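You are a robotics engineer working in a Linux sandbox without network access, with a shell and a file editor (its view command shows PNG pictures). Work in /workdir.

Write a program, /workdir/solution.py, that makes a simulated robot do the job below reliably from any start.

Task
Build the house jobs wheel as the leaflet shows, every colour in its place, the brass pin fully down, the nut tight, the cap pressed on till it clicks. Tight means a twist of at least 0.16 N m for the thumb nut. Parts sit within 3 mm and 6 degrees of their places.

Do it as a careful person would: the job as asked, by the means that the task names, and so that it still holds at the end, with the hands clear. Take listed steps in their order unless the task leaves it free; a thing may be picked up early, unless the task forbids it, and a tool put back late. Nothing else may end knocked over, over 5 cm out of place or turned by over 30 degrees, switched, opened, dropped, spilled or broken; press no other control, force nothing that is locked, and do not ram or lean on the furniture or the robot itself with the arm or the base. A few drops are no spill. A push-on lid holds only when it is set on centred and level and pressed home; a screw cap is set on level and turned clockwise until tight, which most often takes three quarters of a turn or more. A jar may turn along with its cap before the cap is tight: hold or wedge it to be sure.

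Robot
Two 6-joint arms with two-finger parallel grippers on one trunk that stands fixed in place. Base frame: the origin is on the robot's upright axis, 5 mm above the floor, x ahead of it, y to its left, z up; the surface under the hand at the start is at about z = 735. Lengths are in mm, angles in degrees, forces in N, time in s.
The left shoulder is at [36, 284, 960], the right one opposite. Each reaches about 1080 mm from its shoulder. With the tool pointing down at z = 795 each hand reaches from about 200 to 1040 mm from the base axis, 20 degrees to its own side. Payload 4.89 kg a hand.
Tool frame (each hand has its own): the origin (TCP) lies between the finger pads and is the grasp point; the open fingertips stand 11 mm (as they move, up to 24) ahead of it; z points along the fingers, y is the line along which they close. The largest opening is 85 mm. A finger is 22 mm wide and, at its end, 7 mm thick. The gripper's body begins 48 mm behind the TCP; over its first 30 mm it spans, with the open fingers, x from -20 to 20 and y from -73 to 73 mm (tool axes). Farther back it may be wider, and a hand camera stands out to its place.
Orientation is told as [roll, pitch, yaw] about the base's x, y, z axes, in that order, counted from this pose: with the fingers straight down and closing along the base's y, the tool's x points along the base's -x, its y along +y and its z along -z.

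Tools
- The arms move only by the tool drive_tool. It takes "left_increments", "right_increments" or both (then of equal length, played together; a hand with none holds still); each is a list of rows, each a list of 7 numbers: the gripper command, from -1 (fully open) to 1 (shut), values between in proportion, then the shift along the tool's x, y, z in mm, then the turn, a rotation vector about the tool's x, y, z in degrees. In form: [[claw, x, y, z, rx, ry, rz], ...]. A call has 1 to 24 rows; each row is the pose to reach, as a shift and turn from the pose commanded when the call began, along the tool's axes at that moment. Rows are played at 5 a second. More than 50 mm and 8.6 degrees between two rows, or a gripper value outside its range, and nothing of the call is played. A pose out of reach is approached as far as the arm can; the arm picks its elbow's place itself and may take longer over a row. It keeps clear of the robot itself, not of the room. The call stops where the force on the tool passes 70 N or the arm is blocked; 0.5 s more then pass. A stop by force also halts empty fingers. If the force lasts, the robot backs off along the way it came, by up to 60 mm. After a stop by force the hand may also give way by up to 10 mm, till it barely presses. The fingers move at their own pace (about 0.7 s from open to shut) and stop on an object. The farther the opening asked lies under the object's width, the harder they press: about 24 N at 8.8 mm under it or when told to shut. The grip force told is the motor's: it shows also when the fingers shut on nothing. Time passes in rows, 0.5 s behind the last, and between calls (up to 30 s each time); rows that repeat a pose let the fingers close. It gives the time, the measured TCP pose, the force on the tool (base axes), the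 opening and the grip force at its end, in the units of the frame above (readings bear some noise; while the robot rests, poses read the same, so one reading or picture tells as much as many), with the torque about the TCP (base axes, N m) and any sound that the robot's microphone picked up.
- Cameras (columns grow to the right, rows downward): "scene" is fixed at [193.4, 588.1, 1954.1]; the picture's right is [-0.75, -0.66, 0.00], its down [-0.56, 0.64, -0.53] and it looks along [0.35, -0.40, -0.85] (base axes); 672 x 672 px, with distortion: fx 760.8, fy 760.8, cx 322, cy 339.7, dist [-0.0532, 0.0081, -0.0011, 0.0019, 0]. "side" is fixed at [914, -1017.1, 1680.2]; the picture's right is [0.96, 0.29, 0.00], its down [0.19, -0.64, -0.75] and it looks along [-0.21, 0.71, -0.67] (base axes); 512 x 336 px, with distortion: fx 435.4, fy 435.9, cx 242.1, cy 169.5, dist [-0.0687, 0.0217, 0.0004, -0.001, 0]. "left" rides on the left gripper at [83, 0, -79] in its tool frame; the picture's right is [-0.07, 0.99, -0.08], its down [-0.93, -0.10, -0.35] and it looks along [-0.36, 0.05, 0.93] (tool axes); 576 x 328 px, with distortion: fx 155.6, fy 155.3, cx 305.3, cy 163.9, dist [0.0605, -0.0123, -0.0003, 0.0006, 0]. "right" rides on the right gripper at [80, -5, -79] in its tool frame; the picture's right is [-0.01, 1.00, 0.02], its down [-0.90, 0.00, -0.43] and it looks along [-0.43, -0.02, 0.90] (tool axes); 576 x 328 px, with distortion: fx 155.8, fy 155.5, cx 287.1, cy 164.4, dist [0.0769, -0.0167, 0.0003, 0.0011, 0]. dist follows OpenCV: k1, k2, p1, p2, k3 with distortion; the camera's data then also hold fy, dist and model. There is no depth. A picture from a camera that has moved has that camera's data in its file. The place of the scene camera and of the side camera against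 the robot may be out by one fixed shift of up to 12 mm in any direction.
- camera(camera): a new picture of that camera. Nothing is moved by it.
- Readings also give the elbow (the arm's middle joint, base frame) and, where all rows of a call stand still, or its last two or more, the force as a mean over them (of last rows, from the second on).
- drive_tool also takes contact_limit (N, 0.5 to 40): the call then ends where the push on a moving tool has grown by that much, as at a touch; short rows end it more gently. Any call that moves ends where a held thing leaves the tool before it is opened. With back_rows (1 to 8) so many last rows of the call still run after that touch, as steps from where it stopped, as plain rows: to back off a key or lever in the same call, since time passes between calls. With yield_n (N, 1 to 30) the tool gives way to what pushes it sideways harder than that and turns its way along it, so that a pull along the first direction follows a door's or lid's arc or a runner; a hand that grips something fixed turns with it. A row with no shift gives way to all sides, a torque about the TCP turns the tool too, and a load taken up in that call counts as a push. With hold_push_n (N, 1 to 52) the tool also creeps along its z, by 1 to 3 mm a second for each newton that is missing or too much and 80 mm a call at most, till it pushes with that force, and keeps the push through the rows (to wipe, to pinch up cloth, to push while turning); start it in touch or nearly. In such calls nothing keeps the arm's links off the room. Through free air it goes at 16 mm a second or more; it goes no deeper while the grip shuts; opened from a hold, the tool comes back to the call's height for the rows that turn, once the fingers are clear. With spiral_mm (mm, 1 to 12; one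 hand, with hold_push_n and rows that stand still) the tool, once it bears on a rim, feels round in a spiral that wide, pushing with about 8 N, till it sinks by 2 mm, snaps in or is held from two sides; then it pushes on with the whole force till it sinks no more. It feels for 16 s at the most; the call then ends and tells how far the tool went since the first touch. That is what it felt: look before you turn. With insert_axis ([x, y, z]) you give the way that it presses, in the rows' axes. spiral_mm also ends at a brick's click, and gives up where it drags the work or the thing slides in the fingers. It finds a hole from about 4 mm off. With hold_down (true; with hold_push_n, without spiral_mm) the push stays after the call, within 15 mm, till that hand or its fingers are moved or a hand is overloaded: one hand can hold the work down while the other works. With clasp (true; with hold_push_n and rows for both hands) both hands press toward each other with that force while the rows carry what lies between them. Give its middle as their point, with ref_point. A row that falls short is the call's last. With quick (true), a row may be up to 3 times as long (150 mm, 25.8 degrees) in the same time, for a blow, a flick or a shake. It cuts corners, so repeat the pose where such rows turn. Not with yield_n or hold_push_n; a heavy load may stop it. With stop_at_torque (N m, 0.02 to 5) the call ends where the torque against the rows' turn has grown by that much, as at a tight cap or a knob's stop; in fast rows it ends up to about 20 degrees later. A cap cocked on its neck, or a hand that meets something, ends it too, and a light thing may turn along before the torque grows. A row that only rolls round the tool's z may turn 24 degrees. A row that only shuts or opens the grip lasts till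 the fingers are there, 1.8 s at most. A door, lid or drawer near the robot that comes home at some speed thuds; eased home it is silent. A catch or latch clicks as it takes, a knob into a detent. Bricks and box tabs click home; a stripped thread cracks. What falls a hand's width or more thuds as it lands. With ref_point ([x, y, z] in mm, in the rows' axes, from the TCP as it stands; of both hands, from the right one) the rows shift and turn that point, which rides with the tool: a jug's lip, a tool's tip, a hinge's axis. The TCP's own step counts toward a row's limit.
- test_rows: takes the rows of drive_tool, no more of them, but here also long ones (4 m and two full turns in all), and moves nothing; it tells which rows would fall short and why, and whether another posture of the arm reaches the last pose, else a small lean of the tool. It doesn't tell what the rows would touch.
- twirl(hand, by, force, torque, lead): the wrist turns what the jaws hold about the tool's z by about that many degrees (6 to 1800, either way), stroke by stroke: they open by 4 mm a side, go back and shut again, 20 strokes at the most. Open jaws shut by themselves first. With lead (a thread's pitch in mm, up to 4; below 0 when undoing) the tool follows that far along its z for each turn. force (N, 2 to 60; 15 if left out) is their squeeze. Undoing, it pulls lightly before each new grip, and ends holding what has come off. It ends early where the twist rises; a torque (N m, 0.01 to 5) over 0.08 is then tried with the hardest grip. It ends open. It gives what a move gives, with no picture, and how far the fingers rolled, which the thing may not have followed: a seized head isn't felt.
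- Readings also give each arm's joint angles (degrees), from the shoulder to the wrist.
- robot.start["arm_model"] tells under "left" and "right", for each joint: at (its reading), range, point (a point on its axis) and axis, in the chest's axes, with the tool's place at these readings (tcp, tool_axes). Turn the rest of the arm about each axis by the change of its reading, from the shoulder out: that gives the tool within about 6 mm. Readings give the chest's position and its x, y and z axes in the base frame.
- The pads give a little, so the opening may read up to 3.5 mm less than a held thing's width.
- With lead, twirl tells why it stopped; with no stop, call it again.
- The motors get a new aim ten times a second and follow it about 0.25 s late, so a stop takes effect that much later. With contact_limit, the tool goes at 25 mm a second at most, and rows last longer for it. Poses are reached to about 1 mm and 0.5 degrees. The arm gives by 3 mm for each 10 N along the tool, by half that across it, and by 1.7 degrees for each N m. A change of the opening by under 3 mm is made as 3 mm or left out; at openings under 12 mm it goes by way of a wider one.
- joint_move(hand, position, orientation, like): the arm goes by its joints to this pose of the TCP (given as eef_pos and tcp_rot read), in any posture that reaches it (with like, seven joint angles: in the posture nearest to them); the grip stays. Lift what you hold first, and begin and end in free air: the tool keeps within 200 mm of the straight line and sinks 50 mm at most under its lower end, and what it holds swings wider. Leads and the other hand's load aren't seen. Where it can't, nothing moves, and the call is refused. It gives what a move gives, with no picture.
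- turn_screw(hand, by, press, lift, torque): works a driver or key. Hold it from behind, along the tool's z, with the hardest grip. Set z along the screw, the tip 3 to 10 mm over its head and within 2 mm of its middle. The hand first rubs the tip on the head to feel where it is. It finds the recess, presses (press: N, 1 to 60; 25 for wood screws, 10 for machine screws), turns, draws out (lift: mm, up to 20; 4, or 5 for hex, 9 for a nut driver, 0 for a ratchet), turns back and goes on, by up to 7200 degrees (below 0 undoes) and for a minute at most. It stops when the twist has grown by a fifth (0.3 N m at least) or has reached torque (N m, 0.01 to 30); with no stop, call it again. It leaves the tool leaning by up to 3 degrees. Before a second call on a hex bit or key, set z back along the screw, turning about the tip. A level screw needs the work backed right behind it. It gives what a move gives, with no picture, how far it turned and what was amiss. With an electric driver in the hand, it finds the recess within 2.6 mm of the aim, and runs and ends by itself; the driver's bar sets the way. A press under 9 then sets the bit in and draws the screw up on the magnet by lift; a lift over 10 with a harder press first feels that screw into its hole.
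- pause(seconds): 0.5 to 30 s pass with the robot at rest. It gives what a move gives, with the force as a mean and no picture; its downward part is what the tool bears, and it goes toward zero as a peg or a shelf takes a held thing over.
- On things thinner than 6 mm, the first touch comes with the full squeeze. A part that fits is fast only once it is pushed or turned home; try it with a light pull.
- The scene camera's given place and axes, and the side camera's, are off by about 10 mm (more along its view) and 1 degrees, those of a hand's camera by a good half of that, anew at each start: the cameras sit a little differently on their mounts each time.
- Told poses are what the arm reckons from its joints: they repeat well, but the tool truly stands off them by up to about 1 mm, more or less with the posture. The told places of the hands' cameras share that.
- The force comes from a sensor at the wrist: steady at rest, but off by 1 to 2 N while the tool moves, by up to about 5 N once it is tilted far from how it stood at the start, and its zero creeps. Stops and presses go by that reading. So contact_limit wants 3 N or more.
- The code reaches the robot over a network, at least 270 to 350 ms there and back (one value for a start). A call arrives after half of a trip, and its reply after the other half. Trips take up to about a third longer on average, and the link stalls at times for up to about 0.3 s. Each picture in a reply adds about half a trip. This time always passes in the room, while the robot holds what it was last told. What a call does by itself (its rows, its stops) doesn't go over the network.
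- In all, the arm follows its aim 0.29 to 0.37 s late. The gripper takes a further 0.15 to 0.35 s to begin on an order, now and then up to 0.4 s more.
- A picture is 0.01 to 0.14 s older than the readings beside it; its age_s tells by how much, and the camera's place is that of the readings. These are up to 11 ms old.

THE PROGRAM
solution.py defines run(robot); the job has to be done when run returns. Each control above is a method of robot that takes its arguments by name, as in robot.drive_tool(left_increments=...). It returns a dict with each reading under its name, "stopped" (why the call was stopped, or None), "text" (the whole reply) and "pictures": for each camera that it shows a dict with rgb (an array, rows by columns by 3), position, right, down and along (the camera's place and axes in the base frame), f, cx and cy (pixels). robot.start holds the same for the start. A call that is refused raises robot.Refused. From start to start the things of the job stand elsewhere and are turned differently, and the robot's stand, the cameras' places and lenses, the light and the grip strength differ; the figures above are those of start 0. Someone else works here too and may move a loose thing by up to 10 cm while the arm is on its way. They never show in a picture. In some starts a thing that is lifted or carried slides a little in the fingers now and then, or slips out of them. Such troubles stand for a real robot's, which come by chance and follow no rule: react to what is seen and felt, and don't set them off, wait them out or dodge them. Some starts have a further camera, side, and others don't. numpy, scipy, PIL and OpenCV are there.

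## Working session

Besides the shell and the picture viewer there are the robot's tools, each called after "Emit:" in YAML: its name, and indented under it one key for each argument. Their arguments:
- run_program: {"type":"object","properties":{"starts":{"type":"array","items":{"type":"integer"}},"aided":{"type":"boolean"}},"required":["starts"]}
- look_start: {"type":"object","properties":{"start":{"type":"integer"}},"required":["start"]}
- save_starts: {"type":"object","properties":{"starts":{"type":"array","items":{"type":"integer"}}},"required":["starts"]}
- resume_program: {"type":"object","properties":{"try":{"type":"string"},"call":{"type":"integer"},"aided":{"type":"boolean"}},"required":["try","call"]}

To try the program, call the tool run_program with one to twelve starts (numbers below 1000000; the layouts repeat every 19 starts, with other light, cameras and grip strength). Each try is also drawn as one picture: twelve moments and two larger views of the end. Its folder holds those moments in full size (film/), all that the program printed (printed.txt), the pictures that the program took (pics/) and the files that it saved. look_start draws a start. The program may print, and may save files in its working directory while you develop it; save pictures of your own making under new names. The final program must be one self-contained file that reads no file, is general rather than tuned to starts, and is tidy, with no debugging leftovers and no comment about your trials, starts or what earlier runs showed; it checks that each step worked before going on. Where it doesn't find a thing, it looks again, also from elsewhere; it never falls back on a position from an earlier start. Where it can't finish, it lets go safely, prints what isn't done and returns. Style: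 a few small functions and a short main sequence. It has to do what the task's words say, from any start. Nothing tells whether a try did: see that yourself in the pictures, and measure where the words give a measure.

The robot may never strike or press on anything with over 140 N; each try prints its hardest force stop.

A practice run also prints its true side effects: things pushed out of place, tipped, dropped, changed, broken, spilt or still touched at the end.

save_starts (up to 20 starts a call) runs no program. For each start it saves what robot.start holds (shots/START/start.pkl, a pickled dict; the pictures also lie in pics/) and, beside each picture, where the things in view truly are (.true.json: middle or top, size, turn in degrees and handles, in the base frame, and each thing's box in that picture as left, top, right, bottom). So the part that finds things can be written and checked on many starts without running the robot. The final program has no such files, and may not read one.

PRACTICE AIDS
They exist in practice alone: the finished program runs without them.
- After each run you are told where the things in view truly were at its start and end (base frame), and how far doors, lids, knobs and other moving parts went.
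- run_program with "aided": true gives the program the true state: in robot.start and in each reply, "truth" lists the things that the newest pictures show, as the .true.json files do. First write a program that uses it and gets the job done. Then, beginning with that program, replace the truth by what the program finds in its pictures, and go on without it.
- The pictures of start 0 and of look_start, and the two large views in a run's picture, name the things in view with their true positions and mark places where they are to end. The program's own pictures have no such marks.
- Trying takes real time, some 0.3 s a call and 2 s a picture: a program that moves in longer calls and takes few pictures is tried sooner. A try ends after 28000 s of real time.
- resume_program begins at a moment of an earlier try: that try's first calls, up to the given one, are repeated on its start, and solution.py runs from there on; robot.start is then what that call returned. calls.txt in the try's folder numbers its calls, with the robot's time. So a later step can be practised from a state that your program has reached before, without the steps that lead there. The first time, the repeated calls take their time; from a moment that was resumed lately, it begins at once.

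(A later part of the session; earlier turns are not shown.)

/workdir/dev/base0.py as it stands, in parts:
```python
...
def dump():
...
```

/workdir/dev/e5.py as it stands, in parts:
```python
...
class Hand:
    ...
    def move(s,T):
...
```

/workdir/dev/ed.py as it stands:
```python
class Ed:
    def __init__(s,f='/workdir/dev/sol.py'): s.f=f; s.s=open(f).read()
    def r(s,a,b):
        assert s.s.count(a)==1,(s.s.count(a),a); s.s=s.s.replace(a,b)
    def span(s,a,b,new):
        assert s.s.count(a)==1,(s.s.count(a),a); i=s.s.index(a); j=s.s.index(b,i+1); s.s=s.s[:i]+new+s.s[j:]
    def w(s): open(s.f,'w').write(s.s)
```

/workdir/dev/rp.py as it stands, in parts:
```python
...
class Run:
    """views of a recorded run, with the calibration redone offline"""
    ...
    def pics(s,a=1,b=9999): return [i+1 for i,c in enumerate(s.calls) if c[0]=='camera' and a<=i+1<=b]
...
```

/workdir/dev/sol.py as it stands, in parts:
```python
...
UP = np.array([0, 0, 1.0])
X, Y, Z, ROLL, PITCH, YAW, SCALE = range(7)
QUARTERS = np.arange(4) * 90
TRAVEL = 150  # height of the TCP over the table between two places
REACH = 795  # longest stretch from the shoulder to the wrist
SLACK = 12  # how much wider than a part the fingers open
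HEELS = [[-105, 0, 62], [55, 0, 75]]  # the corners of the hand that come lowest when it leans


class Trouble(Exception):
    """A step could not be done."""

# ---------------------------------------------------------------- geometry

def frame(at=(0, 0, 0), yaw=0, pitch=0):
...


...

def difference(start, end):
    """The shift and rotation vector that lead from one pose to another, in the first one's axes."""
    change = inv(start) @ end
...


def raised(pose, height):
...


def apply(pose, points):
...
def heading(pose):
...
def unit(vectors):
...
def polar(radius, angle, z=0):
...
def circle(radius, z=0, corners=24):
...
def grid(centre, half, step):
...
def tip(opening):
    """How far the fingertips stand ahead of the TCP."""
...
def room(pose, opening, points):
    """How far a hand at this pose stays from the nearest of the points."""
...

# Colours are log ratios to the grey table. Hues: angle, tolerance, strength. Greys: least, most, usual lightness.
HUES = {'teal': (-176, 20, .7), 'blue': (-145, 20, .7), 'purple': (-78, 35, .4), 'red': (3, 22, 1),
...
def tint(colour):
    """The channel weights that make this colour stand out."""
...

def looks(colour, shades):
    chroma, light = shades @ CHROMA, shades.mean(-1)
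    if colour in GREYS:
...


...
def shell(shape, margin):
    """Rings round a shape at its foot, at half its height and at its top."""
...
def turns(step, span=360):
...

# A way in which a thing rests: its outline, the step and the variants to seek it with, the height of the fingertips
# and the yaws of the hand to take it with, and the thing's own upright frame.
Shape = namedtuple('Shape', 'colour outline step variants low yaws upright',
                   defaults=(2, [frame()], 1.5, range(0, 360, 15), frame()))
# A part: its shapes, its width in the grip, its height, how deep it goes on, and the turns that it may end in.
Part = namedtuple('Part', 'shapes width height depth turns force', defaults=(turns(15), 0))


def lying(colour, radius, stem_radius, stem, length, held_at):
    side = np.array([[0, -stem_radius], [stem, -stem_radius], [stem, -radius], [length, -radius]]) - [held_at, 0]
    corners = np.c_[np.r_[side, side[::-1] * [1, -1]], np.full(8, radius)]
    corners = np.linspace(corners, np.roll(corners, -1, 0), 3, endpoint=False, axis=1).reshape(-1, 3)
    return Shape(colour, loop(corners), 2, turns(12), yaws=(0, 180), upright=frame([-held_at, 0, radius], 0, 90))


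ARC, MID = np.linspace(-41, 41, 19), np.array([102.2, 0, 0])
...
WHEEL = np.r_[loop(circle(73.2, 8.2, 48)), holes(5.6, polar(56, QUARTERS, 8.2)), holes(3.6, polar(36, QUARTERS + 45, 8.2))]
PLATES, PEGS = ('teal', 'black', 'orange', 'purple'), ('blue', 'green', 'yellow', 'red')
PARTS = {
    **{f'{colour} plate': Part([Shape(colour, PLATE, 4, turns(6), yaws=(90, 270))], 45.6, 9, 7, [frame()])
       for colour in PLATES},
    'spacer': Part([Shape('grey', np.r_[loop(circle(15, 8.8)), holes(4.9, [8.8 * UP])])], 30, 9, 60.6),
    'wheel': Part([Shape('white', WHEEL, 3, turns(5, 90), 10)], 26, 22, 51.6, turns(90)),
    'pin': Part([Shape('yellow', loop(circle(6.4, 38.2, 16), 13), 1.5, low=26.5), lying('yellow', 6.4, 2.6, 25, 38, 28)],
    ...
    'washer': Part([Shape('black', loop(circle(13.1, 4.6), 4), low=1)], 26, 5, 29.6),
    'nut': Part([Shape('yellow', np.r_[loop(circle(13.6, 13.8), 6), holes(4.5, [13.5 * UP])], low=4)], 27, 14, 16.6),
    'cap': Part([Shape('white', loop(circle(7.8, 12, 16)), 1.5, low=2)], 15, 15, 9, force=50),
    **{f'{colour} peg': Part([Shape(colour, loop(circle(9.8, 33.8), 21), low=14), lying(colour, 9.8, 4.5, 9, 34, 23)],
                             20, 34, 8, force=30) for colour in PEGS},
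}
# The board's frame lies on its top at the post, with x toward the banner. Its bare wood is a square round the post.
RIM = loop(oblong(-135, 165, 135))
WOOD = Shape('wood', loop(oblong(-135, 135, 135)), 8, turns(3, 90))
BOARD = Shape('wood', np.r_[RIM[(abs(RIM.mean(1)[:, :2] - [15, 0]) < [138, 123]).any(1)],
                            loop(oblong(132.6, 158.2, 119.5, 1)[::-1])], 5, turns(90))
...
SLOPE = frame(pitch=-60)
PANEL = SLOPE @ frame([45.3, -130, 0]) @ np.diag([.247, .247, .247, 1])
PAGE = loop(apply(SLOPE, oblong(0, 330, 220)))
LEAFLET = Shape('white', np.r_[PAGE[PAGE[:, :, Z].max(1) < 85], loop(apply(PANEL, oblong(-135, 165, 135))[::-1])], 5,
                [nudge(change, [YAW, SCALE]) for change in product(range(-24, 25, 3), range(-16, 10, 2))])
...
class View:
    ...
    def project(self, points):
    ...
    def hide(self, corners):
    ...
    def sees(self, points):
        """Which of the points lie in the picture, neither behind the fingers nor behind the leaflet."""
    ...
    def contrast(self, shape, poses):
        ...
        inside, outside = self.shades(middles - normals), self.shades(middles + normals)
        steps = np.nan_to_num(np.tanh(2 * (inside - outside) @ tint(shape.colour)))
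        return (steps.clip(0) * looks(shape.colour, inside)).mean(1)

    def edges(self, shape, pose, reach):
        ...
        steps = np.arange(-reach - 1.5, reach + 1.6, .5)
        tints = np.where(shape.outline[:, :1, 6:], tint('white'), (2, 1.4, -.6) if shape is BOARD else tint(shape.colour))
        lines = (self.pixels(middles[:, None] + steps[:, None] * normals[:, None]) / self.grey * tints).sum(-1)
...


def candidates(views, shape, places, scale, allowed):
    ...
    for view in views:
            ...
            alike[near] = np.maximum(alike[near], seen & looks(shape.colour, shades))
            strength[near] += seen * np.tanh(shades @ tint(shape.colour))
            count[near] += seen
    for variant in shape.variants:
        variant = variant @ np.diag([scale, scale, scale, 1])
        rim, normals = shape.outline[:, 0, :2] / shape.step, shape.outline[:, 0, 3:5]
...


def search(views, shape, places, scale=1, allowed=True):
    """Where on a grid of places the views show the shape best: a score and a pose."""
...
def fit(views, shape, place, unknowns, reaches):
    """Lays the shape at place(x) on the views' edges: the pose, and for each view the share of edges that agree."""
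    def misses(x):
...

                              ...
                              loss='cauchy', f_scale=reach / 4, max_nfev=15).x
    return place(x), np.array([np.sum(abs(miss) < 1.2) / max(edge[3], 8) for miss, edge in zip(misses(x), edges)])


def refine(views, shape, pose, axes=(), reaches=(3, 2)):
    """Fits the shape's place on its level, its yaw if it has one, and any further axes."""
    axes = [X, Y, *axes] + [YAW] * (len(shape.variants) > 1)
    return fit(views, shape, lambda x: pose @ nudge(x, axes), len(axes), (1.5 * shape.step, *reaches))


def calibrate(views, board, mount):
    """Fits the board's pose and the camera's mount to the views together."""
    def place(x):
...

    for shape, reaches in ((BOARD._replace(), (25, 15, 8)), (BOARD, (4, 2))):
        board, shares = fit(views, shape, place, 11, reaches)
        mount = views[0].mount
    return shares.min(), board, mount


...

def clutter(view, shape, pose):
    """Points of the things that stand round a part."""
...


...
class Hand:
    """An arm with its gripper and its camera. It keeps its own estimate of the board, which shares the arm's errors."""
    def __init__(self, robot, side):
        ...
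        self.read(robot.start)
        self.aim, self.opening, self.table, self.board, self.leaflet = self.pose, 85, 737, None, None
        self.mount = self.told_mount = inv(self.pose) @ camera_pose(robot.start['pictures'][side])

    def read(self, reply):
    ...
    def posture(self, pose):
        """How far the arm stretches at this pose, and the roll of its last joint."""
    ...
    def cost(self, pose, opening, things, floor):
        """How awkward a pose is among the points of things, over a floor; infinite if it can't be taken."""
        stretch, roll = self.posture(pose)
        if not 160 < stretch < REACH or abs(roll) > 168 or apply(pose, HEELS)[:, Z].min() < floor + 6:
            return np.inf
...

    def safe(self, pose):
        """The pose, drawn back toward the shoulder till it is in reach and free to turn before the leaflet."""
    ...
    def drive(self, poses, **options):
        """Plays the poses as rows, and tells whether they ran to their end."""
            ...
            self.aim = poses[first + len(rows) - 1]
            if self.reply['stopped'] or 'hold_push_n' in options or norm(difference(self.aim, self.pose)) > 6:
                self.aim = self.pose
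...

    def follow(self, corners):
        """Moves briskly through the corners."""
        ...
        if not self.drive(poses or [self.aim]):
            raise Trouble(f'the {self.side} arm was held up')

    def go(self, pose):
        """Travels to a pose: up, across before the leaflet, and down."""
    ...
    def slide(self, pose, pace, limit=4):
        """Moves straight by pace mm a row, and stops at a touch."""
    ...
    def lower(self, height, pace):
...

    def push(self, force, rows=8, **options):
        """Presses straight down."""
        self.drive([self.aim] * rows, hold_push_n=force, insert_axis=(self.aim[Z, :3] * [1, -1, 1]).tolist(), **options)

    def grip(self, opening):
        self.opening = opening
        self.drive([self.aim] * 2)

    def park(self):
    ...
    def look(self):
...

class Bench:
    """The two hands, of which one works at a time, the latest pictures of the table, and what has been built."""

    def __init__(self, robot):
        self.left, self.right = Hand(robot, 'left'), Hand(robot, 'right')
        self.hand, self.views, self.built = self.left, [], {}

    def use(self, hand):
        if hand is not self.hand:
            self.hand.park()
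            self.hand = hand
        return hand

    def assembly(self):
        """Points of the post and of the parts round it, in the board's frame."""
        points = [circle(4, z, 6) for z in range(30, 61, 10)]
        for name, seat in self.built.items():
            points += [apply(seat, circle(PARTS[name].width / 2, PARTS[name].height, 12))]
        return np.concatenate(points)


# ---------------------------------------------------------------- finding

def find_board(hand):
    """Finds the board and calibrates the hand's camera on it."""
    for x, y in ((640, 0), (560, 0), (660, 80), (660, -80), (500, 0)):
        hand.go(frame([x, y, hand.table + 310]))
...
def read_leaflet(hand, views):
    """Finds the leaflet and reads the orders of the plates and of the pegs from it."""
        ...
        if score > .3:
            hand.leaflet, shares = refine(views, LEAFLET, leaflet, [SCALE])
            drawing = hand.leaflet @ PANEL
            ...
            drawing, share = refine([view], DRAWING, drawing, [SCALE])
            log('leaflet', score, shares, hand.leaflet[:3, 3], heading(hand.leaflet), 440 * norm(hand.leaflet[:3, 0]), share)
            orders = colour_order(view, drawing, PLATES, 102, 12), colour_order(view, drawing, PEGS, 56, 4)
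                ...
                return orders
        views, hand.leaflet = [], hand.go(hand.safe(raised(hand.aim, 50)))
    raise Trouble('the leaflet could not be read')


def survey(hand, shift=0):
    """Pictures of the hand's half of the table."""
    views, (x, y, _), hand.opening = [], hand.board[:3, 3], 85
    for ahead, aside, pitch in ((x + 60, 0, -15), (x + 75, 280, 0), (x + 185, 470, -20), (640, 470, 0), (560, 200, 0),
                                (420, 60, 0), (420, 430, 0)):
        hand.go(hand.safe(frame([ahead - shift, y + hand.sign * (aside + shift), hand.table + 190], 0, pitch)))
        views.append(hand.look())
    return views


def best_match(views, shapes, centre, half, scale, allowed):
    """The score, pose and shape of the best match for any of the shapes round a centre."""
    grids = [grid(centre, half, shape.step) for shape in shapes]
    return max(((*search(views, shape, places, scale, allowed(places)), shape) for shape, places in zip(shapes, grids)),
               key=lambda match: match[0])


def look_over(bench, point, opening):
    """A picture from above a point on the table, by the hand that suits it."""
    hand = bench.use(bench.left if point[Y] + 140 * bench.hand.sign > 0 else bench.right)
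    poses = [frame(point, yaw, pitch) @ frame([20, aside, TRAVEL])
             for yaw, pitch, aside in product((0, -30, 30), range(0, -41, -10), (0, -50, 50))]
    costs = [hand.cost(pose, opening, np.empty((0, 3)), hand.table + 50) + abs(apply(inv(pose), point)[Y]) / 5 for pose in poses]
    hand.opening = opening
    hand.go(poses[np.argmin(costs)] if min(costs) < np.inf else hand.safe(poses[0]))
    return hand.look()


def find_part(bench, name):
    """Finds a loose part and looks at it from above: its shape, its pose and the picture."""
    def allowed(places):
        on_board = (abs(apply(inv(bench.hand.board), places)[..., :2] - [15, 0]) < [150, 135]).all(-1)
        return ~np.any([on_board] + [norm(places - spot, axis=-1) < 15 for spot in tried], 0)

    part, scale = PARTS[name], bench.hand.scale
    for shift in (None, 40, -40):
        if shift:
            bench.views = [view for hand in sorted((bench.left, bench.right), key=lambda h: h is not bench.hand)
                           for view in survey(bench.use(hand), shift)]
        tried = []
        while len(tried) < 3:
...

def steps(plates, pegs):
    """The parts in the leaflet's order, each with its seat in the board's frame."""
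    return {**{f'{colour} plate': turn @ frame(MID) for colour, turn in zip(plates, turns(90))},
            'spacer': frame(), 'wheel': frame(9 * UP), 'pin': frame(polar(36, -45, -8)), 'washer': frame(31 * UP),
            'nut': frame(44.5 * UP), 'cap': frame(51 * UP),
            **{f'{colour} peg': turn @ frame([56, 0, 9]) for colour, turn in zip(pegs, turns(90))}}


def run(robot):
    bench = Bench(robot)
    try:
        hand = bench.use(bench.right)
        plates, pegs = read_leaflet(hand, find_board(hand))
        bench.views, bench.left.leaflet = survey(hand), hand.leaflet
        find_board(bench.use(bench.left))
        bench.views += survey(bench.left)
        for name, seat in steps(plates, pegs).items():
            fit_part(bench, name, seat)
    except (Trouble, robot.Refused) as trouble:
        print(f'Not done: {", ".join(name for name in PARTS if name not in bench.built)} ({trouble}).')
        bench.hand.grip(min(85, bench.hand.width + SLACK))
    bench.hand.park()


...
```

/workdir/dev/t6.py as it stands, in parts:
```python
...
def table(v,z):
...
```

View /workdir/v/a.png

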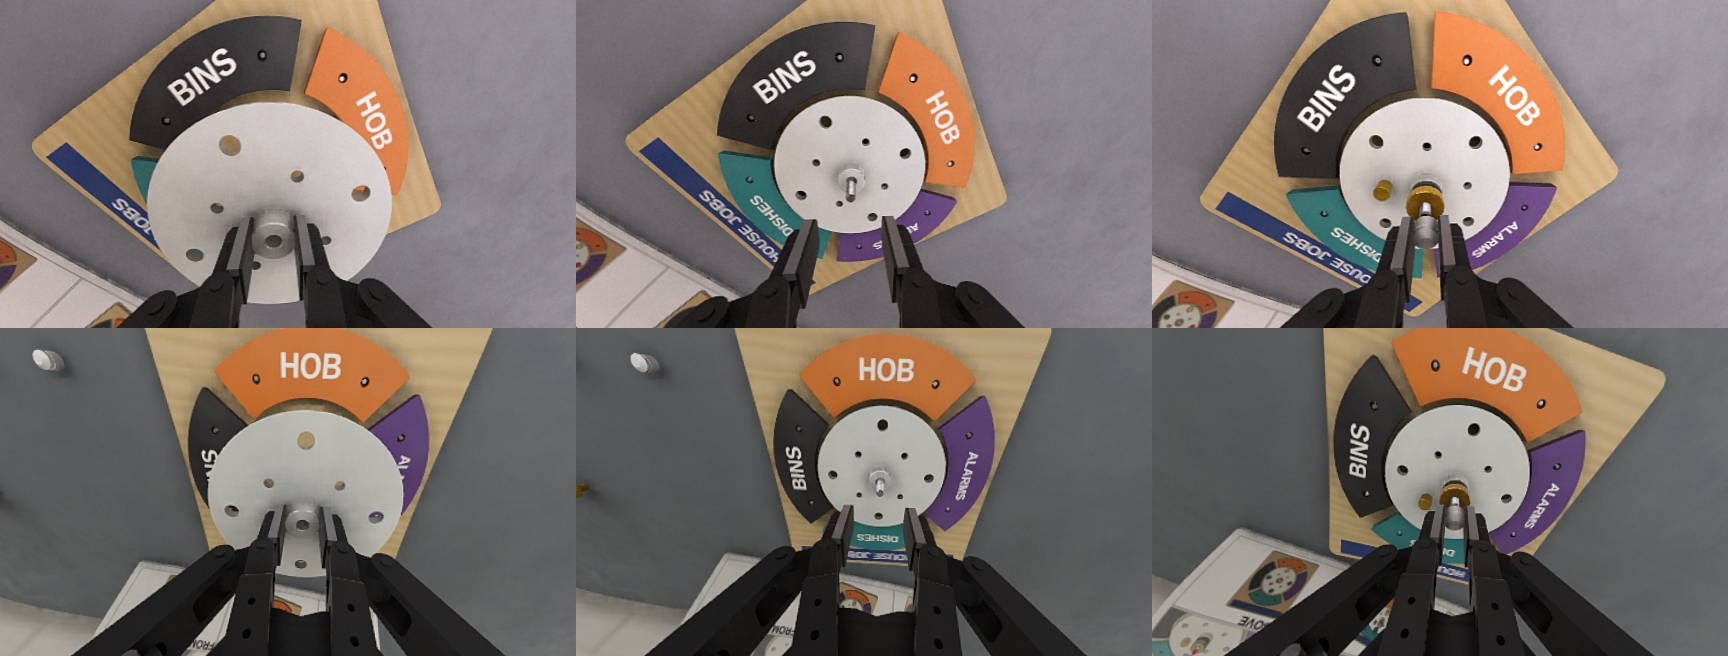

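```bash
cd /workdir/dev && cp sol.py sol_v1.py && python - <<'E'
from ed import Ed
e=Ed()
e.r("TRAVEL = 150 ","TRAVEL = 140 ")
e.r("SLACK = 12  # how much wider than a part the fingers open\n","SLACK = 12  # how much wider than a part the fingers open\nGIVE = .45  # how far the arm's aim lies beyond the hand for each newton of push\n")
e.span("# Colours are log ratios","def looks",'''# Colours are log ratios to the grey table. Hues: angle, tolerance and strength. Greys: least and most lightness.
# Tints are the channel weights that make a colour stand out.
HUES = {'teal': (-176, 20, .7), 'blue': (-145, 20, .7), 'purple': (-78, 35, .4), 'red': (3, 22, 1),
        'orange': (36, 16, 1.1), 'yellow': (50, 22, 1.1), 'green': (120, 35, .45), 'wood': (45, 28, .36)}
GREYS = {'white': (.2, 9), 'grey': (-.1, .6), 'black': (-9, -.15)}
CHROMA = np.exp(2j * np.pi / 3 * np.arange(3))
TINTS = {colour: (CHROMA / np.exp(1j * np.radians(hue))).real / strength for colour, (hue, _, strength) in HUES.items()}
TINTS.update(white=(.75, .75, .75), grey=(-2.5, 1.5, 6), black=(-1, -1, -1), pale=(2, 1.4, -.6))


''')
e.r("@ tint(shape.colour)))\n        return","@ TINTS[shape.colour]))\n        return")
e.r("tint('white'), (2, 1.4, -.6) if shape is BOARD else tint(shape.colour))","TINTS['white'], TINTS[shape.colour])")
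e.r("shades @ tint(shape.colour))","shades @ TINTS[shape.colour])")
e.r("BOARD = Shape('wood',","BOARD = Shape('pale',")
e.r("BOARD._replace()","BOARD._replace(colour='wood')")
e.span("# A way in which a thing rests","def lying",'''# A way in which a thing rests: its outline, the step and the variants to seek it with, the height of the fingertips
# and the holds to take it with, and the thing's own upright frame.
Shape = namedtuple('Shape', 'colour outline step variants low holds upright',
                   defaults=(2, [frame()], 1.5, turns(15), frame()))
# A part: its shapes, its width in the grip, its height, how deep it goes on, the turns that it may end in, the push
# that it takes, and how much of its way is thread.
Part = namedtuple('Part', 'shapes width height depth turns force thread', defaults=(turns(15), 0, 0))


''')
e.r("yaws=(0, 180), upright","holds=turns(180), upright")
e.r("PLATES, PEGS = (","PLATE_HOLDS = [frame(polar(MID[0], arc) - MID, arc + yaw) for arc in range(-18, 19, 9) for yaw in (90, 270)]\nPLATES, PEGS = (")
e.r("yaws=(90, 270))]","holds=PLATE_HOLDS)]")
e.r("27, 14, 16.6),","27, 14, 16.6,\n                thread=8.5),")
e.r("20, 34, 8, force=30)","20, 34, 8, force=45)")
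e.span("def calibrate","    \"\"\"Fits the board's pose",'''def align(view, shape, pose):
    """Refines a pose whose yaw may be well off."""
    yaws = (0, -6, 6, -12, 12, -18, 18) if len(shape.variants) > 1 else (0,)
    return max((refine([view], shape, pose @ frame(yaw=yaw)) for yaw in yaws), key=lambda fitted: fitted[1])


def locate(views, shape, pose, table):
    """Fits a loose part, which may lie on the table, on something else, or aslant."""
    def level(z):
        return frame([*slanted[:2, 3], z], heading(slanted)) @ scaling(norm(pose[:3, X]))

    slanted, most = refine(views, shape, pose, [Z, ROLL, PITCH], 3) if shape.step > 2 else refine(views, shape, pose, [Z])
    flat, share = refine(views, shape, level(slanted[Z, 3]), [Z])
    if shape.step <= 2:
        slanted, most = refine(views, shape, flat, [Z, ROLL, PITCH])
    if flat[Z, 3] < table + 3.5:
        flat, share = refine(views, shape, level(table))
    log('locate', flat[Z, 3] - table, share, slanted[Z, 3] - table, np.degrees(np.arccos(unit(slanted[:3, Z])[Z])), most)
    return (slanted, most) if most > share + .15 and slanted[Z, 3] > table + 1 and slanted[Z, Z] > .75 else (flat, share)


def calibrate(views, board, mount):
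''')
e.r("def difference(",'''def scaling(scale):
    return np.diag([scale, scale, scale, 1])


def difference(''')
e.r("np.diag([.247, .247, .247, 1])","scaling(.247)")
e.r("variant @ np.diag([scale, scale, scale, 1])","variant @ scaling(scale)")
e.r("the pose, and for each view the share of edges that agree.","the pose, and the share of edges that agree in the worst view.")
e.r("np.array([np.sum(abs(miss) < 1.2) / max(edge[3], 8) for miss, edge in zip(misses(x), edges)])","min(np.sum(abs(miss) < 1.2) / max(edge[3], 8) for miss, edge in zip(misses(x), edges))")
e.r("axes=(), reaches=(3, 2)):","axes=(), doubt=1):")
e.r("len(axes), (1.5 * shape.step, *reaches))","len(axes), (*np.arange(doubt + .5, 1, -1) * shape.step, 3, 2))")
e.r("board, shares = fit(views, shape, place, 11, reaches)","board, share = fit(views, shape, place, 11, reaches)")
e.r("return shares.min(), board, mount","return share, board, mount")
e.span("def clutter","# ------",'''def clutter(views, shape, pose, table):
    """Points of the things that stand on the table round a part."""
    points = np.array([grid([*pose[:2, 3], table + height], 120, 3).reshape(-1, 3) for height in (2, 12, 22)])
    filled, empty = np.zeros((2, *points.shape[:2]), bool)
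    for view in views:
        where, other = view.project(points), np.ones(view.rgb.shape[:2], np.uint8)
        for ring in shell(shape, 5):
            cv2.fillPoly(other, [np.int32(view.project(apply(pose, ring)) + .5)], 0)
        shades, seen = view.shades(where), view.sees(points) & view.sees(points + 12 * view.hand[:3, X])
        thing = (abs(shades @ CHROMA) > .2) | (abs(shades.mean(-1) + .12) > .3)
        filled |= seen & thing & (cv2.remap(other, np.float32(where), None, cv2.INTER_NEAREST) > 0)
        empty |= seen & ~thing
    return points[np.logical_and.accumulate(filled & ~empty)]


''')
e.r("        self.aim, self.opening, self.table, self.board, self.leaflet = self.pose, 85, 737, None, None\n","        self.aim, self.opening, self.table, self.board, self.leaflet, self.views = self.pose, 85, 737, None, None, []\n")
e.r('''            if self.reply['stopped'] or 'hold_push_n' in options or norm(difference(self.aim, self.pose)) > 6:''','''            if self.reply['stopped']:''')
e.r('''            raise Trouble(f'the {self.side} arm was held up')''','''            raise Trouble(self.reply['stopped'])''')
e.span("    def push(self","    def grip(",'''    def push(self, force, rows=8, **options):
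        """Presses straight down, and goes on pressing till the next move."""
        down = (self.aim[Z, :3] * [1, -1, 1]).tolist()
        if self.drive([self.aim] * rows, hold_push_n=force, insert_axis=down, **options):
            self.aim = raised(self.pose, -GIVE * self.reply[f'{self.side}_ft_force'][Z])

''')
e.span("class Bench","# ------",'''class Bench:
    """The two hands, of which one works at a time, and what has been built."""

    def __init__(self, robot):
        self.hands = self.left, self.right = Hand(robot, 'left'), Hand(robot, 'right')
        self.hand, self.built = self.left, {}

    def use(self, hand):
        if hand is not self.hand:
            self.hand.park()
            self.hand = hand
        return hand

    def assembly(self, floor):
        """Points of the board, its post and the parts on it that stand higher than the floor."""
        points = [grid([15, 0, 0], (150, 135), 10).reshape(-1, 3)] + [circle(4, z, 6) for z in range(10, 61, 10)]
        for name, seat in self.built.items():
            part = PARTS[name]
            margins = range(0, -61 if name == 'wheel' else -11, -10)
            points += [apply(seat, shell(part.shapes[0], margin)[-1]) for margin in margins]
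            points += [apply(seat, circle(part.width / 2, part.height, 12))]
        points = apply(self.hand.board, np.concatenate(points))
        return points[points[:, Z] > floor]


''')
e.r("hand.leaflet, shares = refine(views, LEAFLET, leaflet, [SCALE])","hand.leaflet = refine(views, LEAFLET, leaflet, [SCALE])[0]")
e.r("log('leaflet', score, shares,","log('leaflet', score,")
e.r("        views, hand.leaflet = [], hand.go(hand.safe(raised(hand.aim, 50)))\n","        hand.go(hand.safe(raised(hand.aim, 50)))\n        views, hand.leaflet = [], None\n")
e.span("def survey","def steps",'''def survey(hand, shift=0):
    """Takes pictures of the hand's half of the table."""
    hand.views, hand.opening, (x, y, _) = [], 85, hand.board[:3, 3]
    for ahead, aside, pitch in ((x + 60, 0, -15), (x + 75, 280, 0), (x + 185, 470, -20), (640, 470, 0), (560, 200, 0),
                                (420, 60, 0), (420, 430, 0)):
        hand.go(hand.safe(frame([ahead - shift, y + hand.sign * (aside + shift), hand.table + 190], 0, pitch)))
        hand.views.append(hand.look())


def beside(board, points):
    """How far the points lie outside the board's edge."""
    return (abs(apply(inv(board), points)[..., :2] - [15, 0]) - [150, 135]).max(-1)


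def best_match(hand, views, part, centre, half, levels, barred):
    """The score, pose and shape of the best match for a part round a centre, on the table or at levels on the board."""
    matches = []
    for shape, level in product(part.shapes, levels):
        middle, span = (hand.board[:3, 3], 240) if level else (centre, half)
        places = grid([*middle[:2], hand.table + level * hand.scale], span, shape.step)
        allowed = [beside(hand.board, places) < 40 if level else beside(hand.board, places) > 0,
                   (abs(places - centre)[..., :2] <= half).all(-1),
                   *(norm((places - spot)[..., :2], axis=-1) > .7 * part.width for spot in barred)]
        if np.all(allowed, 0).any():
            matches.append((*search(views, shape, places, hand.scale, np.all(allowed, 0)), shape))
    return max(matches, key=lambda match: match[0])


def look_over(bench, point, opening):
    """Two pictures from above a point, by the hand that suits it."""
    hand, views = bench.use(bench.left if point[Y] + 140 * bench.hand.sign > 0 else bench.right), []
    hand.opening, side = opening, np.sign(hand.aim[Y, 3] - point[Y])
    for aside in (60 * side, -60 * side):
        poses = [frame([*point[:2], hand.table], yaw, pitch) @ frame([20, aside + shift, TRAVEL + 10])
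                 for shift, yaw, pitch in product((0, -50, 50), (0, -30, 30), range(0, -41, -10))]
        costs = [hand.cost(pose, opening, np.empty((0, 3)), hand.table + 50) + abs(apply(inv(pose), point)[Y] + aside) / 2
                 for pose in poses]
        hand.go(poses[np.argmin(costs)] if min(costs) < np.inf else hand.safe(poses[0]))
        views.append(hand.look())
    return views


def find_part(bench, name, astray):
    """Finds a loose part and looks at it from above: its shape, its pose and the pictures."""
    part = PARTS[name]
    for shift in (0, 40, -40):
        for hand in sorted(bench.hands, key=lambda h: h is not bench.hand):
            if shift or not hand.views:
                survey(bench.use(hand), shift)
        levels = (0, 12, 22, 31) if astray or shift else (0,)
        barred = [(bench.hand.board @ seat)[:3, 3] for other, seat in bench.built.items() if 'plate' not in other]
        for _ in range(3):
            score, guess, _ = max((best_match(hand, hand.views, part, [690, 270 * hand.sign, 0], (440, 490), levels, barred)
                                   for hand in bench.hands), key=lambda match: match[0])
            for _ in range(2 if score > .25 else 0):
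                views, spot = look_over(bench, guess[:3, 3], part.width * bench.hand.scale + SLACK), guess[:3, 3]
                near, guess, shape = best_match(bench.hand, views, part, spot, 180, levels, barred)
                pose, share = locate(views, shape, guess, bench.hand.table) if near > .25 else (guess, 0)
                log('seek', name, score, spot, near, pose[:3, 3], share, [s is shape for s in part.shapes].index(True))
                if share < .6:
                    barred.append(spot)
                    break
                if norm(pose[:2, 3] - spot[:2]) < 30:
                    return shape, pose, views
    raise Trouble(f'the {name} was not found')


def see_board(hand, yaw, load=None):
    """Looks at the board with the hand at this yaw, past the points of its load, and notes where the board now is."""
    for height in (TRAVEL - 10, TRAVEL + 30, TRAVEL + 80):
        hand.go(hand.safe(frame(hand.board[:3, 3], yaw) @ frame([-30, 0, height])))
        view = hand.look()
        if load is not None:
            view.hide(apply(view.hand, load))
        board, share = refine([view], BOARD, hand.board)
        log('board', share, difference(hand.board, board)[[X, Y, YAW]])
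        if share > .8:
            hand.board = board
            return view
        score, wood = search([view], WOOD, grid(hand.board[:3, 3], 320, WOOD.step), hand.scale)
        if score > .1:
            wood = max((wood @ turn for turn in turns(90)), key=lambda pose: pose[:3, X] @ hand.board[:3, X])
            hand.board = refine([view], BOARD, wood, doubt=2)[0]
    raise Trouble('the board was lost from sight')


def sits(hand, name, seat):
    """Whether the part is seen on its seat."""
    view = see_board(hand, heading(hand.aim))
    pose, share = align(view, PARTS[name].shapes[0], hand.board @ seat)
    log('sits', share, difference(hand.board @ seat, pose)[[X, Y, YAW]])
    check('part', hand.board @ seat)
    return share > .5 and norm(difference(hand.board @ seat, pose)[:2]) < 2.5


# ---------------------------------------------------------------- handling

def grasp(part, shape, hold, pitch, scale):
    """The hand's pose, in a part's frame, that takes it with the lowest fingertip corner at the shape's height."""
    off_centre = np.clip(pitch / 2, -7, 7)
    height = shape.low * scale + (11 - abs(off_centre)) * abs(np.sin(np.radians(pitch)))
    return hold @ scaling(1 / scale) @ frame(height * UP, 0, pitch) @ frame([-off_centre, 0, tip(part.width * scale)])


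def plan(bench, part, shape, pose, things, seat):
    """The grasp to take a part with, and the turn to put it on with, that leave the hand the most room."""
    hand, opening = bench.hand, part.width * bench.hand.scale + SLACK
    things = np.r_[things, bench.assembly(pose[Z, 3] + shape.low)]
    built = bench.assembly(apply(hand.board @ seat, (part.shapes[0].low + 1) * UP)[Z])
    pitches = (0, *range(-35, 36, 10)) if shape is part.shapes[0] else range(-60, 61, 5)
    grasps = [(grasp(part, shape, hold, pitch, hand.scale), norm(hold[:2, 3]) / 4) for hold in shape.holds for pitch in pitches]
    options = [(hand.cost(pose @ grip, opening, things, pose[Z, 3]) + extra, grip) for grip, extra in grasps]
    least, best = np.inf, None
    for cost, grip in sorted(options, key=lambda option: option[0]):
        for turn in part.turns if cost < least else []:
            total = cost + hand.cost(hand.board @ seat @ turn @ inv(shape.upright) @ grip, opening, built, hand.board[Z, 3] + 9)
            if total < least:
                least, best = total, (grip, seat @ turn)
    log('plan', least, min(o[0] for o in options), best and (heading(pose @ best[0]), np.degrees(np.arcsin(-unit(best[0][:3, X])[Z])), heading(best[1])))
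    if best is None:
        raise Trouble('a part lies out of reach')
    return best


def pick(hand, part, shape, pose, views, grip, bumps):
    """Looks at the part once more from close by and takes it: its pose in the hand's frame."""
    hand.go(raised(pose @ grip, 58 - shape.low))
    pose, share = locate([*views, hand.look()], shape, pose, hand.table)
    if share < .5:
        raise Trouble('the part has moved')
    check('part', pose @ shape.upright)
    hand.follow([raised(pose @ grip, 46 - shape.low)])
    hand.slide(pose @ grip, 4)
    if hand.pose[Z, 3] > (pose @ grip)[Z, 3] + 2.5:
        bumps.extend(apply(hand.pose, [[0, side * (hand.width / 2 + 4), 5 - tip(hand.width)] for side in (1, -1)]))
        raise Trouble('the fingers met something')
    hand.grip(0)
    held = inv(hand.pose) @ pose
    held[Y, 3] = inv(grip)[Y, 3]
    return held


def check_grip(hand, part):
    if abs(hand.width + 1 - part.width * hand.scale) > 3:
        raise Trouble('the part is not in the hand')


def sink(hand, height, pace, force):
    """Lowers the held part to a height, feeling for the way in where it catches, and tells whether it got there."""
    hand.lower(height, pace)
    if hand.pose[Z, 3] > height + 2.5:
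        hand.push(force, 10)
    if hand.pose[Z, 3] > height + 2.5:
        hand.push(max(10, force), 2, spiral_mm=3)
    log('sink', hand.pose[Z, 3] - height)
    return hand.pose[Z, 3] < height + 3.5


def put(hand, name, shape, held, seat):
    """Carries the part to the board and puts it on its seat."""
    part, bearer = PARTS[name], frame()
    seat, above = raised(seat, part.thread) @ inv(shape.upright), part.depth * hand.scale
    for _ in range(2):
        check_grip(hand, part)
        view = see_board(hand, heading(hand.board @ seat @ inv(held)), apply(held, shell(shape, 3).reshape(-1, 3)))
        if name == 'pin' or 'peg' in name:
            wheel, share = align(view, PARTS['wheel'].shapes[0], hand.board @ SEATS['wheel'])
            bearer = inv(hand.board) @ wheel @ inv(SEATS['wheel']) if share > .6 else frame()
            log('wheel', share, difference(frame(), bearer)[[X, Y, YAW]])
        hand.go(raised(hand.board @ bearer @ seat @ inv(held), above + 8))
        view = hand.look()
        check_grip(hand, part)
        if len(part.shapes[0].variants) > 1:
            pose, share = align(view, shape, view.hand @ held)
            log('in hand', share, difference(view.hand @ held, pose)[[X, Y, YAW]], hand.width)
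            held = inv(view.hand) @ pose if share > .6 else held
        check('held', hand.pose @ held @ shape.upright)
        goal = hand.board @ bearer @ seat @ inv(held)
        hand.follow([raised(goal, above + 4)])
        if sink(hand, goal[Z, 3] + above - 5, 2, 15 if part.force else 8):
            if name == 'pin' and abs(heading(bearer)) > 1:
                hand.slide(frame((hand.board @ seat - hand.board @ bearer @ seat)[:3, 3]) @ hand.aim, 1.5)
            if part.force:
                hand.push(part.force, 12)
            if hand.pose[Z, 3] < goal[Z, 3] + 1.5 or sink(hand, goal[Z, 3] - 1, 3.5, max(8, part.force)):
                log('home', hand.pose[:3, 3] - goal[:3, 3])
                return
    raise Trouble(f'the {name} would not go on')


def tighten(bench, seat):
    """Runs the nut down the post, stroke by stroke, till it is tight."""
    part, hand = PARTS['nut'], bench.use(min(bench.hands, key=lambda h: norm(h.base - h.board[:3, 3]) - 150 * (h is bench.hand)))
    width, lead = part.width * hand.scale, 1.25 * hand.scale
    hand.opening, yaw = width + SLACK, 161 - hand.posture(frame(hand.board[:3, 3]))[1]
    see_board(hand, yaw - 30)
    pose = frame(apply(hand.board @ seat, (part.thread + 3.5) * UP) + tip(width) * UP, yaw)
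    hand.go(raised(pose, 25))
    hand.slide(pose, 4)
    for _ in range(12):
        hand.grip(0)
        for _ in range(2):
            stroke = [hand.aim @ frame(-lead * turn / 360 * UP, -turn) for turn in np.arange(1, 15) * 11.5]
            if not hand.drive(stroke, stop_at_torque=.25):
                log('tight', hand.pose[Z, 3] - pose[Z, 3])
                return hand.grip(width + SLACK)
        hand.grip(width + SLACK)
        for _ in range(2):
            hand.drive([hand.aim @ frame(yaw=turn) for turn in np.arange(1, 8) * 23])
    raise Trouble('the nut did not come tight')


def set_down(hand, pose):
    """Puts what the hand still holds back on the table."""
    try:
        hand.grip(hand.opening)
        if hand.opening == 0 and hand.width > 4:
            hand.go(raised(pose, 20))
            hand.lower(pose[Z, 3], 3)
    except Trouble as trouble:
        print(f'While setting a part down: {trouble}')
    if hand.opening == 0:
        hand.grip(hand.width + SLACK)
        hand.views = []


def fit_part(bench, name, seat):
    """Finds a part, puts it on its seat in the board's frame and sees that it sits there."""
    part, bumps, home = PARTS[name], [], None
    for attempt in range(8):
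        log('=====', name)
        shape, pose, views = find_part(bench, name, attempt > 0)
        hand, things = bench.hand, clutter(views, shape, pose, bench.hand.table)
        home = home or (*pose[:2, 3], hand.table)
        grip, turned = plan(bench, part, shape, pose, np.vstack([things[beside(hand.board, things) > 3], *bumps]), seat)
        try:
            held = pick(hand, part, shape, pose, views, grip, bumps)
            for view in bench.left.views + bench.right.views:
                view.hide(apply(pose, shell(shape, 0).reshape(-1, 3)))
            put(hand, name, shape, held, turned)
            hand.grip(hand.width + SLACK)
        except Trouble as trouble:
            log('TROUBLE', trouble)
            set_down(hand, frame(home, heading(pose)) @ scaling(hand.scale) @ grip)
            continue
        if part.thread:
            tighten(bench, seat)
        if sits(bench.hand, name, seat) or True:
            bench.built[name] = seat
            return
    raise Trouble(f'the {name} could not be fitted')


''')
e.span("def steps","def log",'''def steps(plates, pegs):
    """The parts in the leaflet's order, each with its seat in the board's frame."""
    return {**{f'{colour} plate': turn @ frame(MID) for colour, turn in zip(plates, turns(90))}, **SEATS,
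            **{f'{colour} peg': turn @ frame([56, 0, 9]) for colour, turn in zip(pegs, turns(90))}}


def run(robot):
    bench = Bench(robot)
    try:
        hand = bench.use(bench.right)
        plates, pegs = read_leaflet(hand, find_board(hand))
        survey(hand)
        bench.left.leaflet = hand.leaflet
        find_board(bench.use(bench.left))
        for name, seat in steps(plates, pegs).items():
            fit_part(bench, name, seat)
    except (Trouble, robot.Refused) as trouble:
        print(f'Not done: {", ".join(name for name in PARTS if name not in bench.built)} ({trouble}).')
        bench.hand.grip(min(85, bench.hand.width + SLACK))
    bench.hand.park()


''')
e.r("# The board's frame lies","""SEATS = {'spacer': frame(), 'wheel': frame(9 * UP), 'pin': frame(polar(36, -45, -8)), 'washer': frame(31 * UP),
         'nut': frame(36 * UP), 'cap': frame(50.5 * UP)}
# The board's frame lies""")
e.r("""        stretch, roll = self.posture(pose)
        if not 160 < stretch < REACH or""","""        stretch, roll = self.posture(pose)
        if not 160 < max(stretch, self.posture(raised(pose, TRAVEL - 20))[0]) < REACH or""")
e.w()
E
cat > tail.py <<'E'


# ======== debugging wrapper
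import pickle as _pickle, time as _time, traceback as _tb
np.set_printoptions(precision=2, suppress=True, linewidth=200)
_run, _S = run, dict(truth=[], name='', clock=0, n=0, drops={})
_LOG = []
_DROP = {}
_NAME = {'teal plate': 'dishes plate', 'black plate': 'bins plate', 'orange plate': 'hob plate', 'purple plate': 'alarms plate', 'spacer': 'spacer', 'wheel': 'rota wheel', 'pin': 'stop pin', 'washer': 'washer', 'nut': 'thumb nut', 'cap': 'end cap'}
def _fmt(w):
    if isinstance(w, (float, np.floating)): return '%.2f' % w
    if isinstance(w, tuple): return '(' + ' '.join(map(_fmt, w)) + ')'
    return str(w)
def log(*words):
    if words[0] == '=====': _S['name'] = words[1]
    _LOG.append('%4d %5.0f ' % (_S['n'], _S['clock']) + ' '.join(map(_fmt, words)))
def check(what, pose):
    c = apply(pose, PARTS[_S['name']].height / 2 * UP + [-10.3 * ('plate' in _S['name']), 0, 0])
    T = [t for t in _S['truth'] if t['name'] == _NAME.get(_S['name'], 'room peg')]
    if T:
        t = min(T, key=lambda t: norm(t['centre'] - c)); log('  truth-' + what, t['centre'] - c, t['centre'], 'yaw', t['yaw'], 'tilt', t['tilt'])
class _Robot:
    def __init__(s, robot):
        s.r, s.start, s.Refused, s.calls = robot, robot.start, robot.Refused, []
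        s.rng = np.random.default_rng()
    def __getattr__(s, name):
        def call(**k):
            side = 'left' if 'left_increments' in k or k.get('hand') == 'left' else 'right'; drop = False
            if name == 'drive_tool' and len(k) == 1:
                rows = k[side + '_increments']; kind = _S['name'].split(' ')[-1]
                if rows[0][0] == 1 and len(rows) > 4 and _S['drops'].get(_S['name'], 0) < 1 and s.rng.random() < _DROP.get(kind, 0):
                    j = s.rng.integers(2, len(rows)); w = [c[2][side + '_gripper_width'] for c in s.calls if c[0] != 'camera'][-1]
                    rows = [[x[0] if i < j else 1 - (w + 8) / 42.5, *x[1:]] for i, x in enumerate((rows + rows[-1:] * 3)[:min(j + 4, 24)])]
                    k = {side + '_increments': rows}; drop = True; _S['drops'][_S['name']] = 1
            r = getattr(s.r, name)(**k); _S['n'] += 1
            if drop: r['stopped'] = 'INJECTED'; r['text'] += '\nINJECTED'
            keep = dict(r)
            if name == 'camera':
                _S['truth'] = r.get('truth') or []
                keep['pictures'] = {c: {**p, 'rgb': cv2.imencode('.png', p['rgb'])[1]} for c, p in r['pictures'].items()}
            else:
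                _S['clock'] = r['clock']
                ex = [l for l in r['text'].split('\n') if not l.startswith(('left', 'right', 'chest', 'clock'))]
                if ex or 'hold_push_n' in k:
                    log('    >', side[0], *[f'{a[:6]}={b}' for a, b in k.items() if 'incr' not in a and 'axis' not in a], r[side + '_eef_pos'], 'F', r[side + '_ft_force'], 'Tz', r[side + '_torque'][2], 'w', r[side + '_gripper_width'], ' | '.join(x.split(';')[0] for x in ex).replace("the force on the tool changed by as much as was asked", 'CONTACT').replace(f' ({side} hand)', '').replace(f'the {side} tool went since the first touch', 'went')[:150])
            s.calls.append((name, k, keep)); return r
        return call
def run(robot):
    t0 = _time.time(); w = _Robot(robot)
    try: _run(w)
    except Exception: print(_tb.format_exc()[-900:])
    _pickle.dump((robot.start, w.calls), open('calls.pkl', 'wb')); open('log.txt', 'w').write('\n'.join(_LOG) + '\n')
    print('real', round(_time.time() - t0), 'clock', _S['clock'], 'troubles', sum('TROUBLE' in l for l in _LOG), 'drops', sum('left the tool' in l and '>' in l for l in _LOG), 'spirals', sum('spiral' in l for l in _LOG), 'snap', sum('snap' in l for l in _LOG))
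E
cat > mk.sh <<'E'
cd /workdir/dev && cat sol.py tail.py > ../solution.py && echo "$1" >> ../solution.py && python -c "import ast;ast.parse(open('../solution.py').read())" && (python -m pyflakes sol.py 2>/dev/null; true)
E
sh mk.sh; cat > t22.py <<'E'
from rp import *
import sol
sol.log=lambda *a: print('   ',*a)
r=Run('011_start0'); b=Bench(r); b.hands=b.left,b.right=r.hands['left'],r.hands['right']
ns=r.pics(20,33); b.right.views=[r.view(n) for n in ns]; b.left.views=[r.view(n) for n in r.pics(49,62)]; print(ns,len(b.left.views))
for name,ns,side in (('spacer',(151,153),'right'),('wheel',(170,172),'right'),('pin',(189,191),'right'),('teal plate',(64,66),'left')):
    part=PARTS[name]; b.hand=h=r.hands[side]
    for lv in ((0,),(0,12,22,31)):
        t=time.time(); print(name,[(m[0],m[1][:3,3]) for m in (best_match(hand, hand.views, part, [690, 270 * hand.sign, 0], (440, 490), lv, []) for hand in b.hands)],time.time()-t)
    m=best_match(h, h.views, part, [690, 270 * h.sign, 0], (440, 490), (0,), [])
    vs=[r.view(n) for n in ns]; t=time.time(); pose,share=locate(vs,m[2],m[1],h.table); print(share,time.time()-t)
    th=clutter(vs,m[2],pose,h.table); print(len(th),time.time()-t)
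    plan(b,part,m[2],pose,np.vstack([th[beside(h.board,th)>3],*[]]),steps(PLATES,PEGS)[name]); print(time.time()-t)
E
OMP_NUM_THREADS=1 python t22.py
```

```text
[21, 23, 25, 27, 29, 31, 33] 7
spacer [(np.float64(0.40557632370825075), array([892.  , -86.  , 734.43])), (np.float64(0.9077880774108562), array([ 800.  , -406.  ,  734.33]))] 1.1084072589874268
spacer [(np.float64(0.4753926053371378), array([853.71, 190.25, 745.91])), (np.float64(0.9077880774108562), array([ 800.  , -406.  ,  734.33]))] 2.1417934894561768
    locate 0.0 1.0 0.9867692158494492 0.8051410907990552 1.0
1.0 0.06319522857666016
295 0.07696652412414551
    plan 0.3104746372284566 0.20852134907947292 (np.float64(-14.997199973701328), np.float64(-0.0), np.float64(45.0))
0.26180601119995117
wheel [(np.float64(0.7102540561759862), array([ 730.  , -205.  ,  734.43])), (np.float64(0.8173202007554584), array([ 730.  , -205.  ,  734.33]))] 1.0285837650299072
wheel [(np.float64(0.7102540561759862), array([ 730.  , -205.  ,  734.43])), (np.float64(0.8173202007554584), array([ 730.  , -205.  ,  734.33]))] 1.5427970886230469
    locate 0.0 1.0 0.1963153436460061 0.09790849893973234 1.0
1.0 0.0704646110534668
781 0.08293819427490234
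    plan 1.387268766476522 0.010777945374494356 (np.float64(-7.221229380651398), np.float64(-0.0), np.float64(90.0))
0.3067667484283447
pin [(np.float64(0.4007041840079736), array([883.  ,  54.5 , 734.43])), (np.float64(0.7670899069917092), array([ 751.  , -341.5 ,  734.33]))] 2.956615924835205
pin [(np.float64(0.4007041840079736), array([883.  ,  54.5 , 734.43])), (np.float64(0.7670899069917092), array([ 751.  , -341.5 ,  734.33]))] 6.3700079917907715
    locate 0.0 0.125 0.6837278532159416 8.906210760498695 0.75
0.125 0.08998799324035645
550 0.1026003360748291
    plan 2.160353700158764 0.14092431733544997 (np.float64(0.21944112451842052), np.float64(-0.0), np.float64(-30.00000000000003))
0.29653477668762207
teal plate [(np.float64(0.5235068210184234), array([446.  , 308.  , 734.43])), (0, array([ 690.  , -270.  ,  734.33]))] 1.1906769275665283
teal plate [(np.float64(0.5235068210184234), array([446.  , 308.  , 734.43])), (0, array([ 690.  , -270.  ,  734.33]))] 1.9795873165130615
    locate 0.0 1.0 0.10579435816521254 0.28920250348257426 1.0
1.0 0.0812373161315918
296 0.09453964233398438
    plan 3.0837172932376187 0.5509686917100614 (np.float64(-14.342522748806754), np.float64(-0.0), np.float64(0.0))
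0.1489403247833252
```

```bash
cd /workdir/dev && python - <<'E'
from ed import Ed
e=Ed()
e.span("    def level(z):","    log('locate'",'''    slanted, most = refine(views, shape, pose, [Z, ROLL, PITCH], shape.step - 1)
    flat, share = refine(views, shape, frame(pose[:3, 3], heading(pose)) @ scaling(norm(pose[:3, X])), [Z])
    if flat[Z, 3] < table + 3.5:
        flat, share = refine(views, shape, raised(flat, table - flat[Z, 3]))
''')
e.w()
E
sh mk.sh; OMP_NUM_THREADS=1 python t22.py | grep locate
```

```text
    locate 0.0 1.0 0.9899455921962499 0.8301884571640644 1.0
    locate 0.0 1.0 0.1970744419776338 0.09906898642324556 1.0
    locate 0.0 0.875 0.794856969080115 9.206110585762884 0.75
    locate 0.0 1.0 0.10579435816521254 0.28920250348257426 1.0
```

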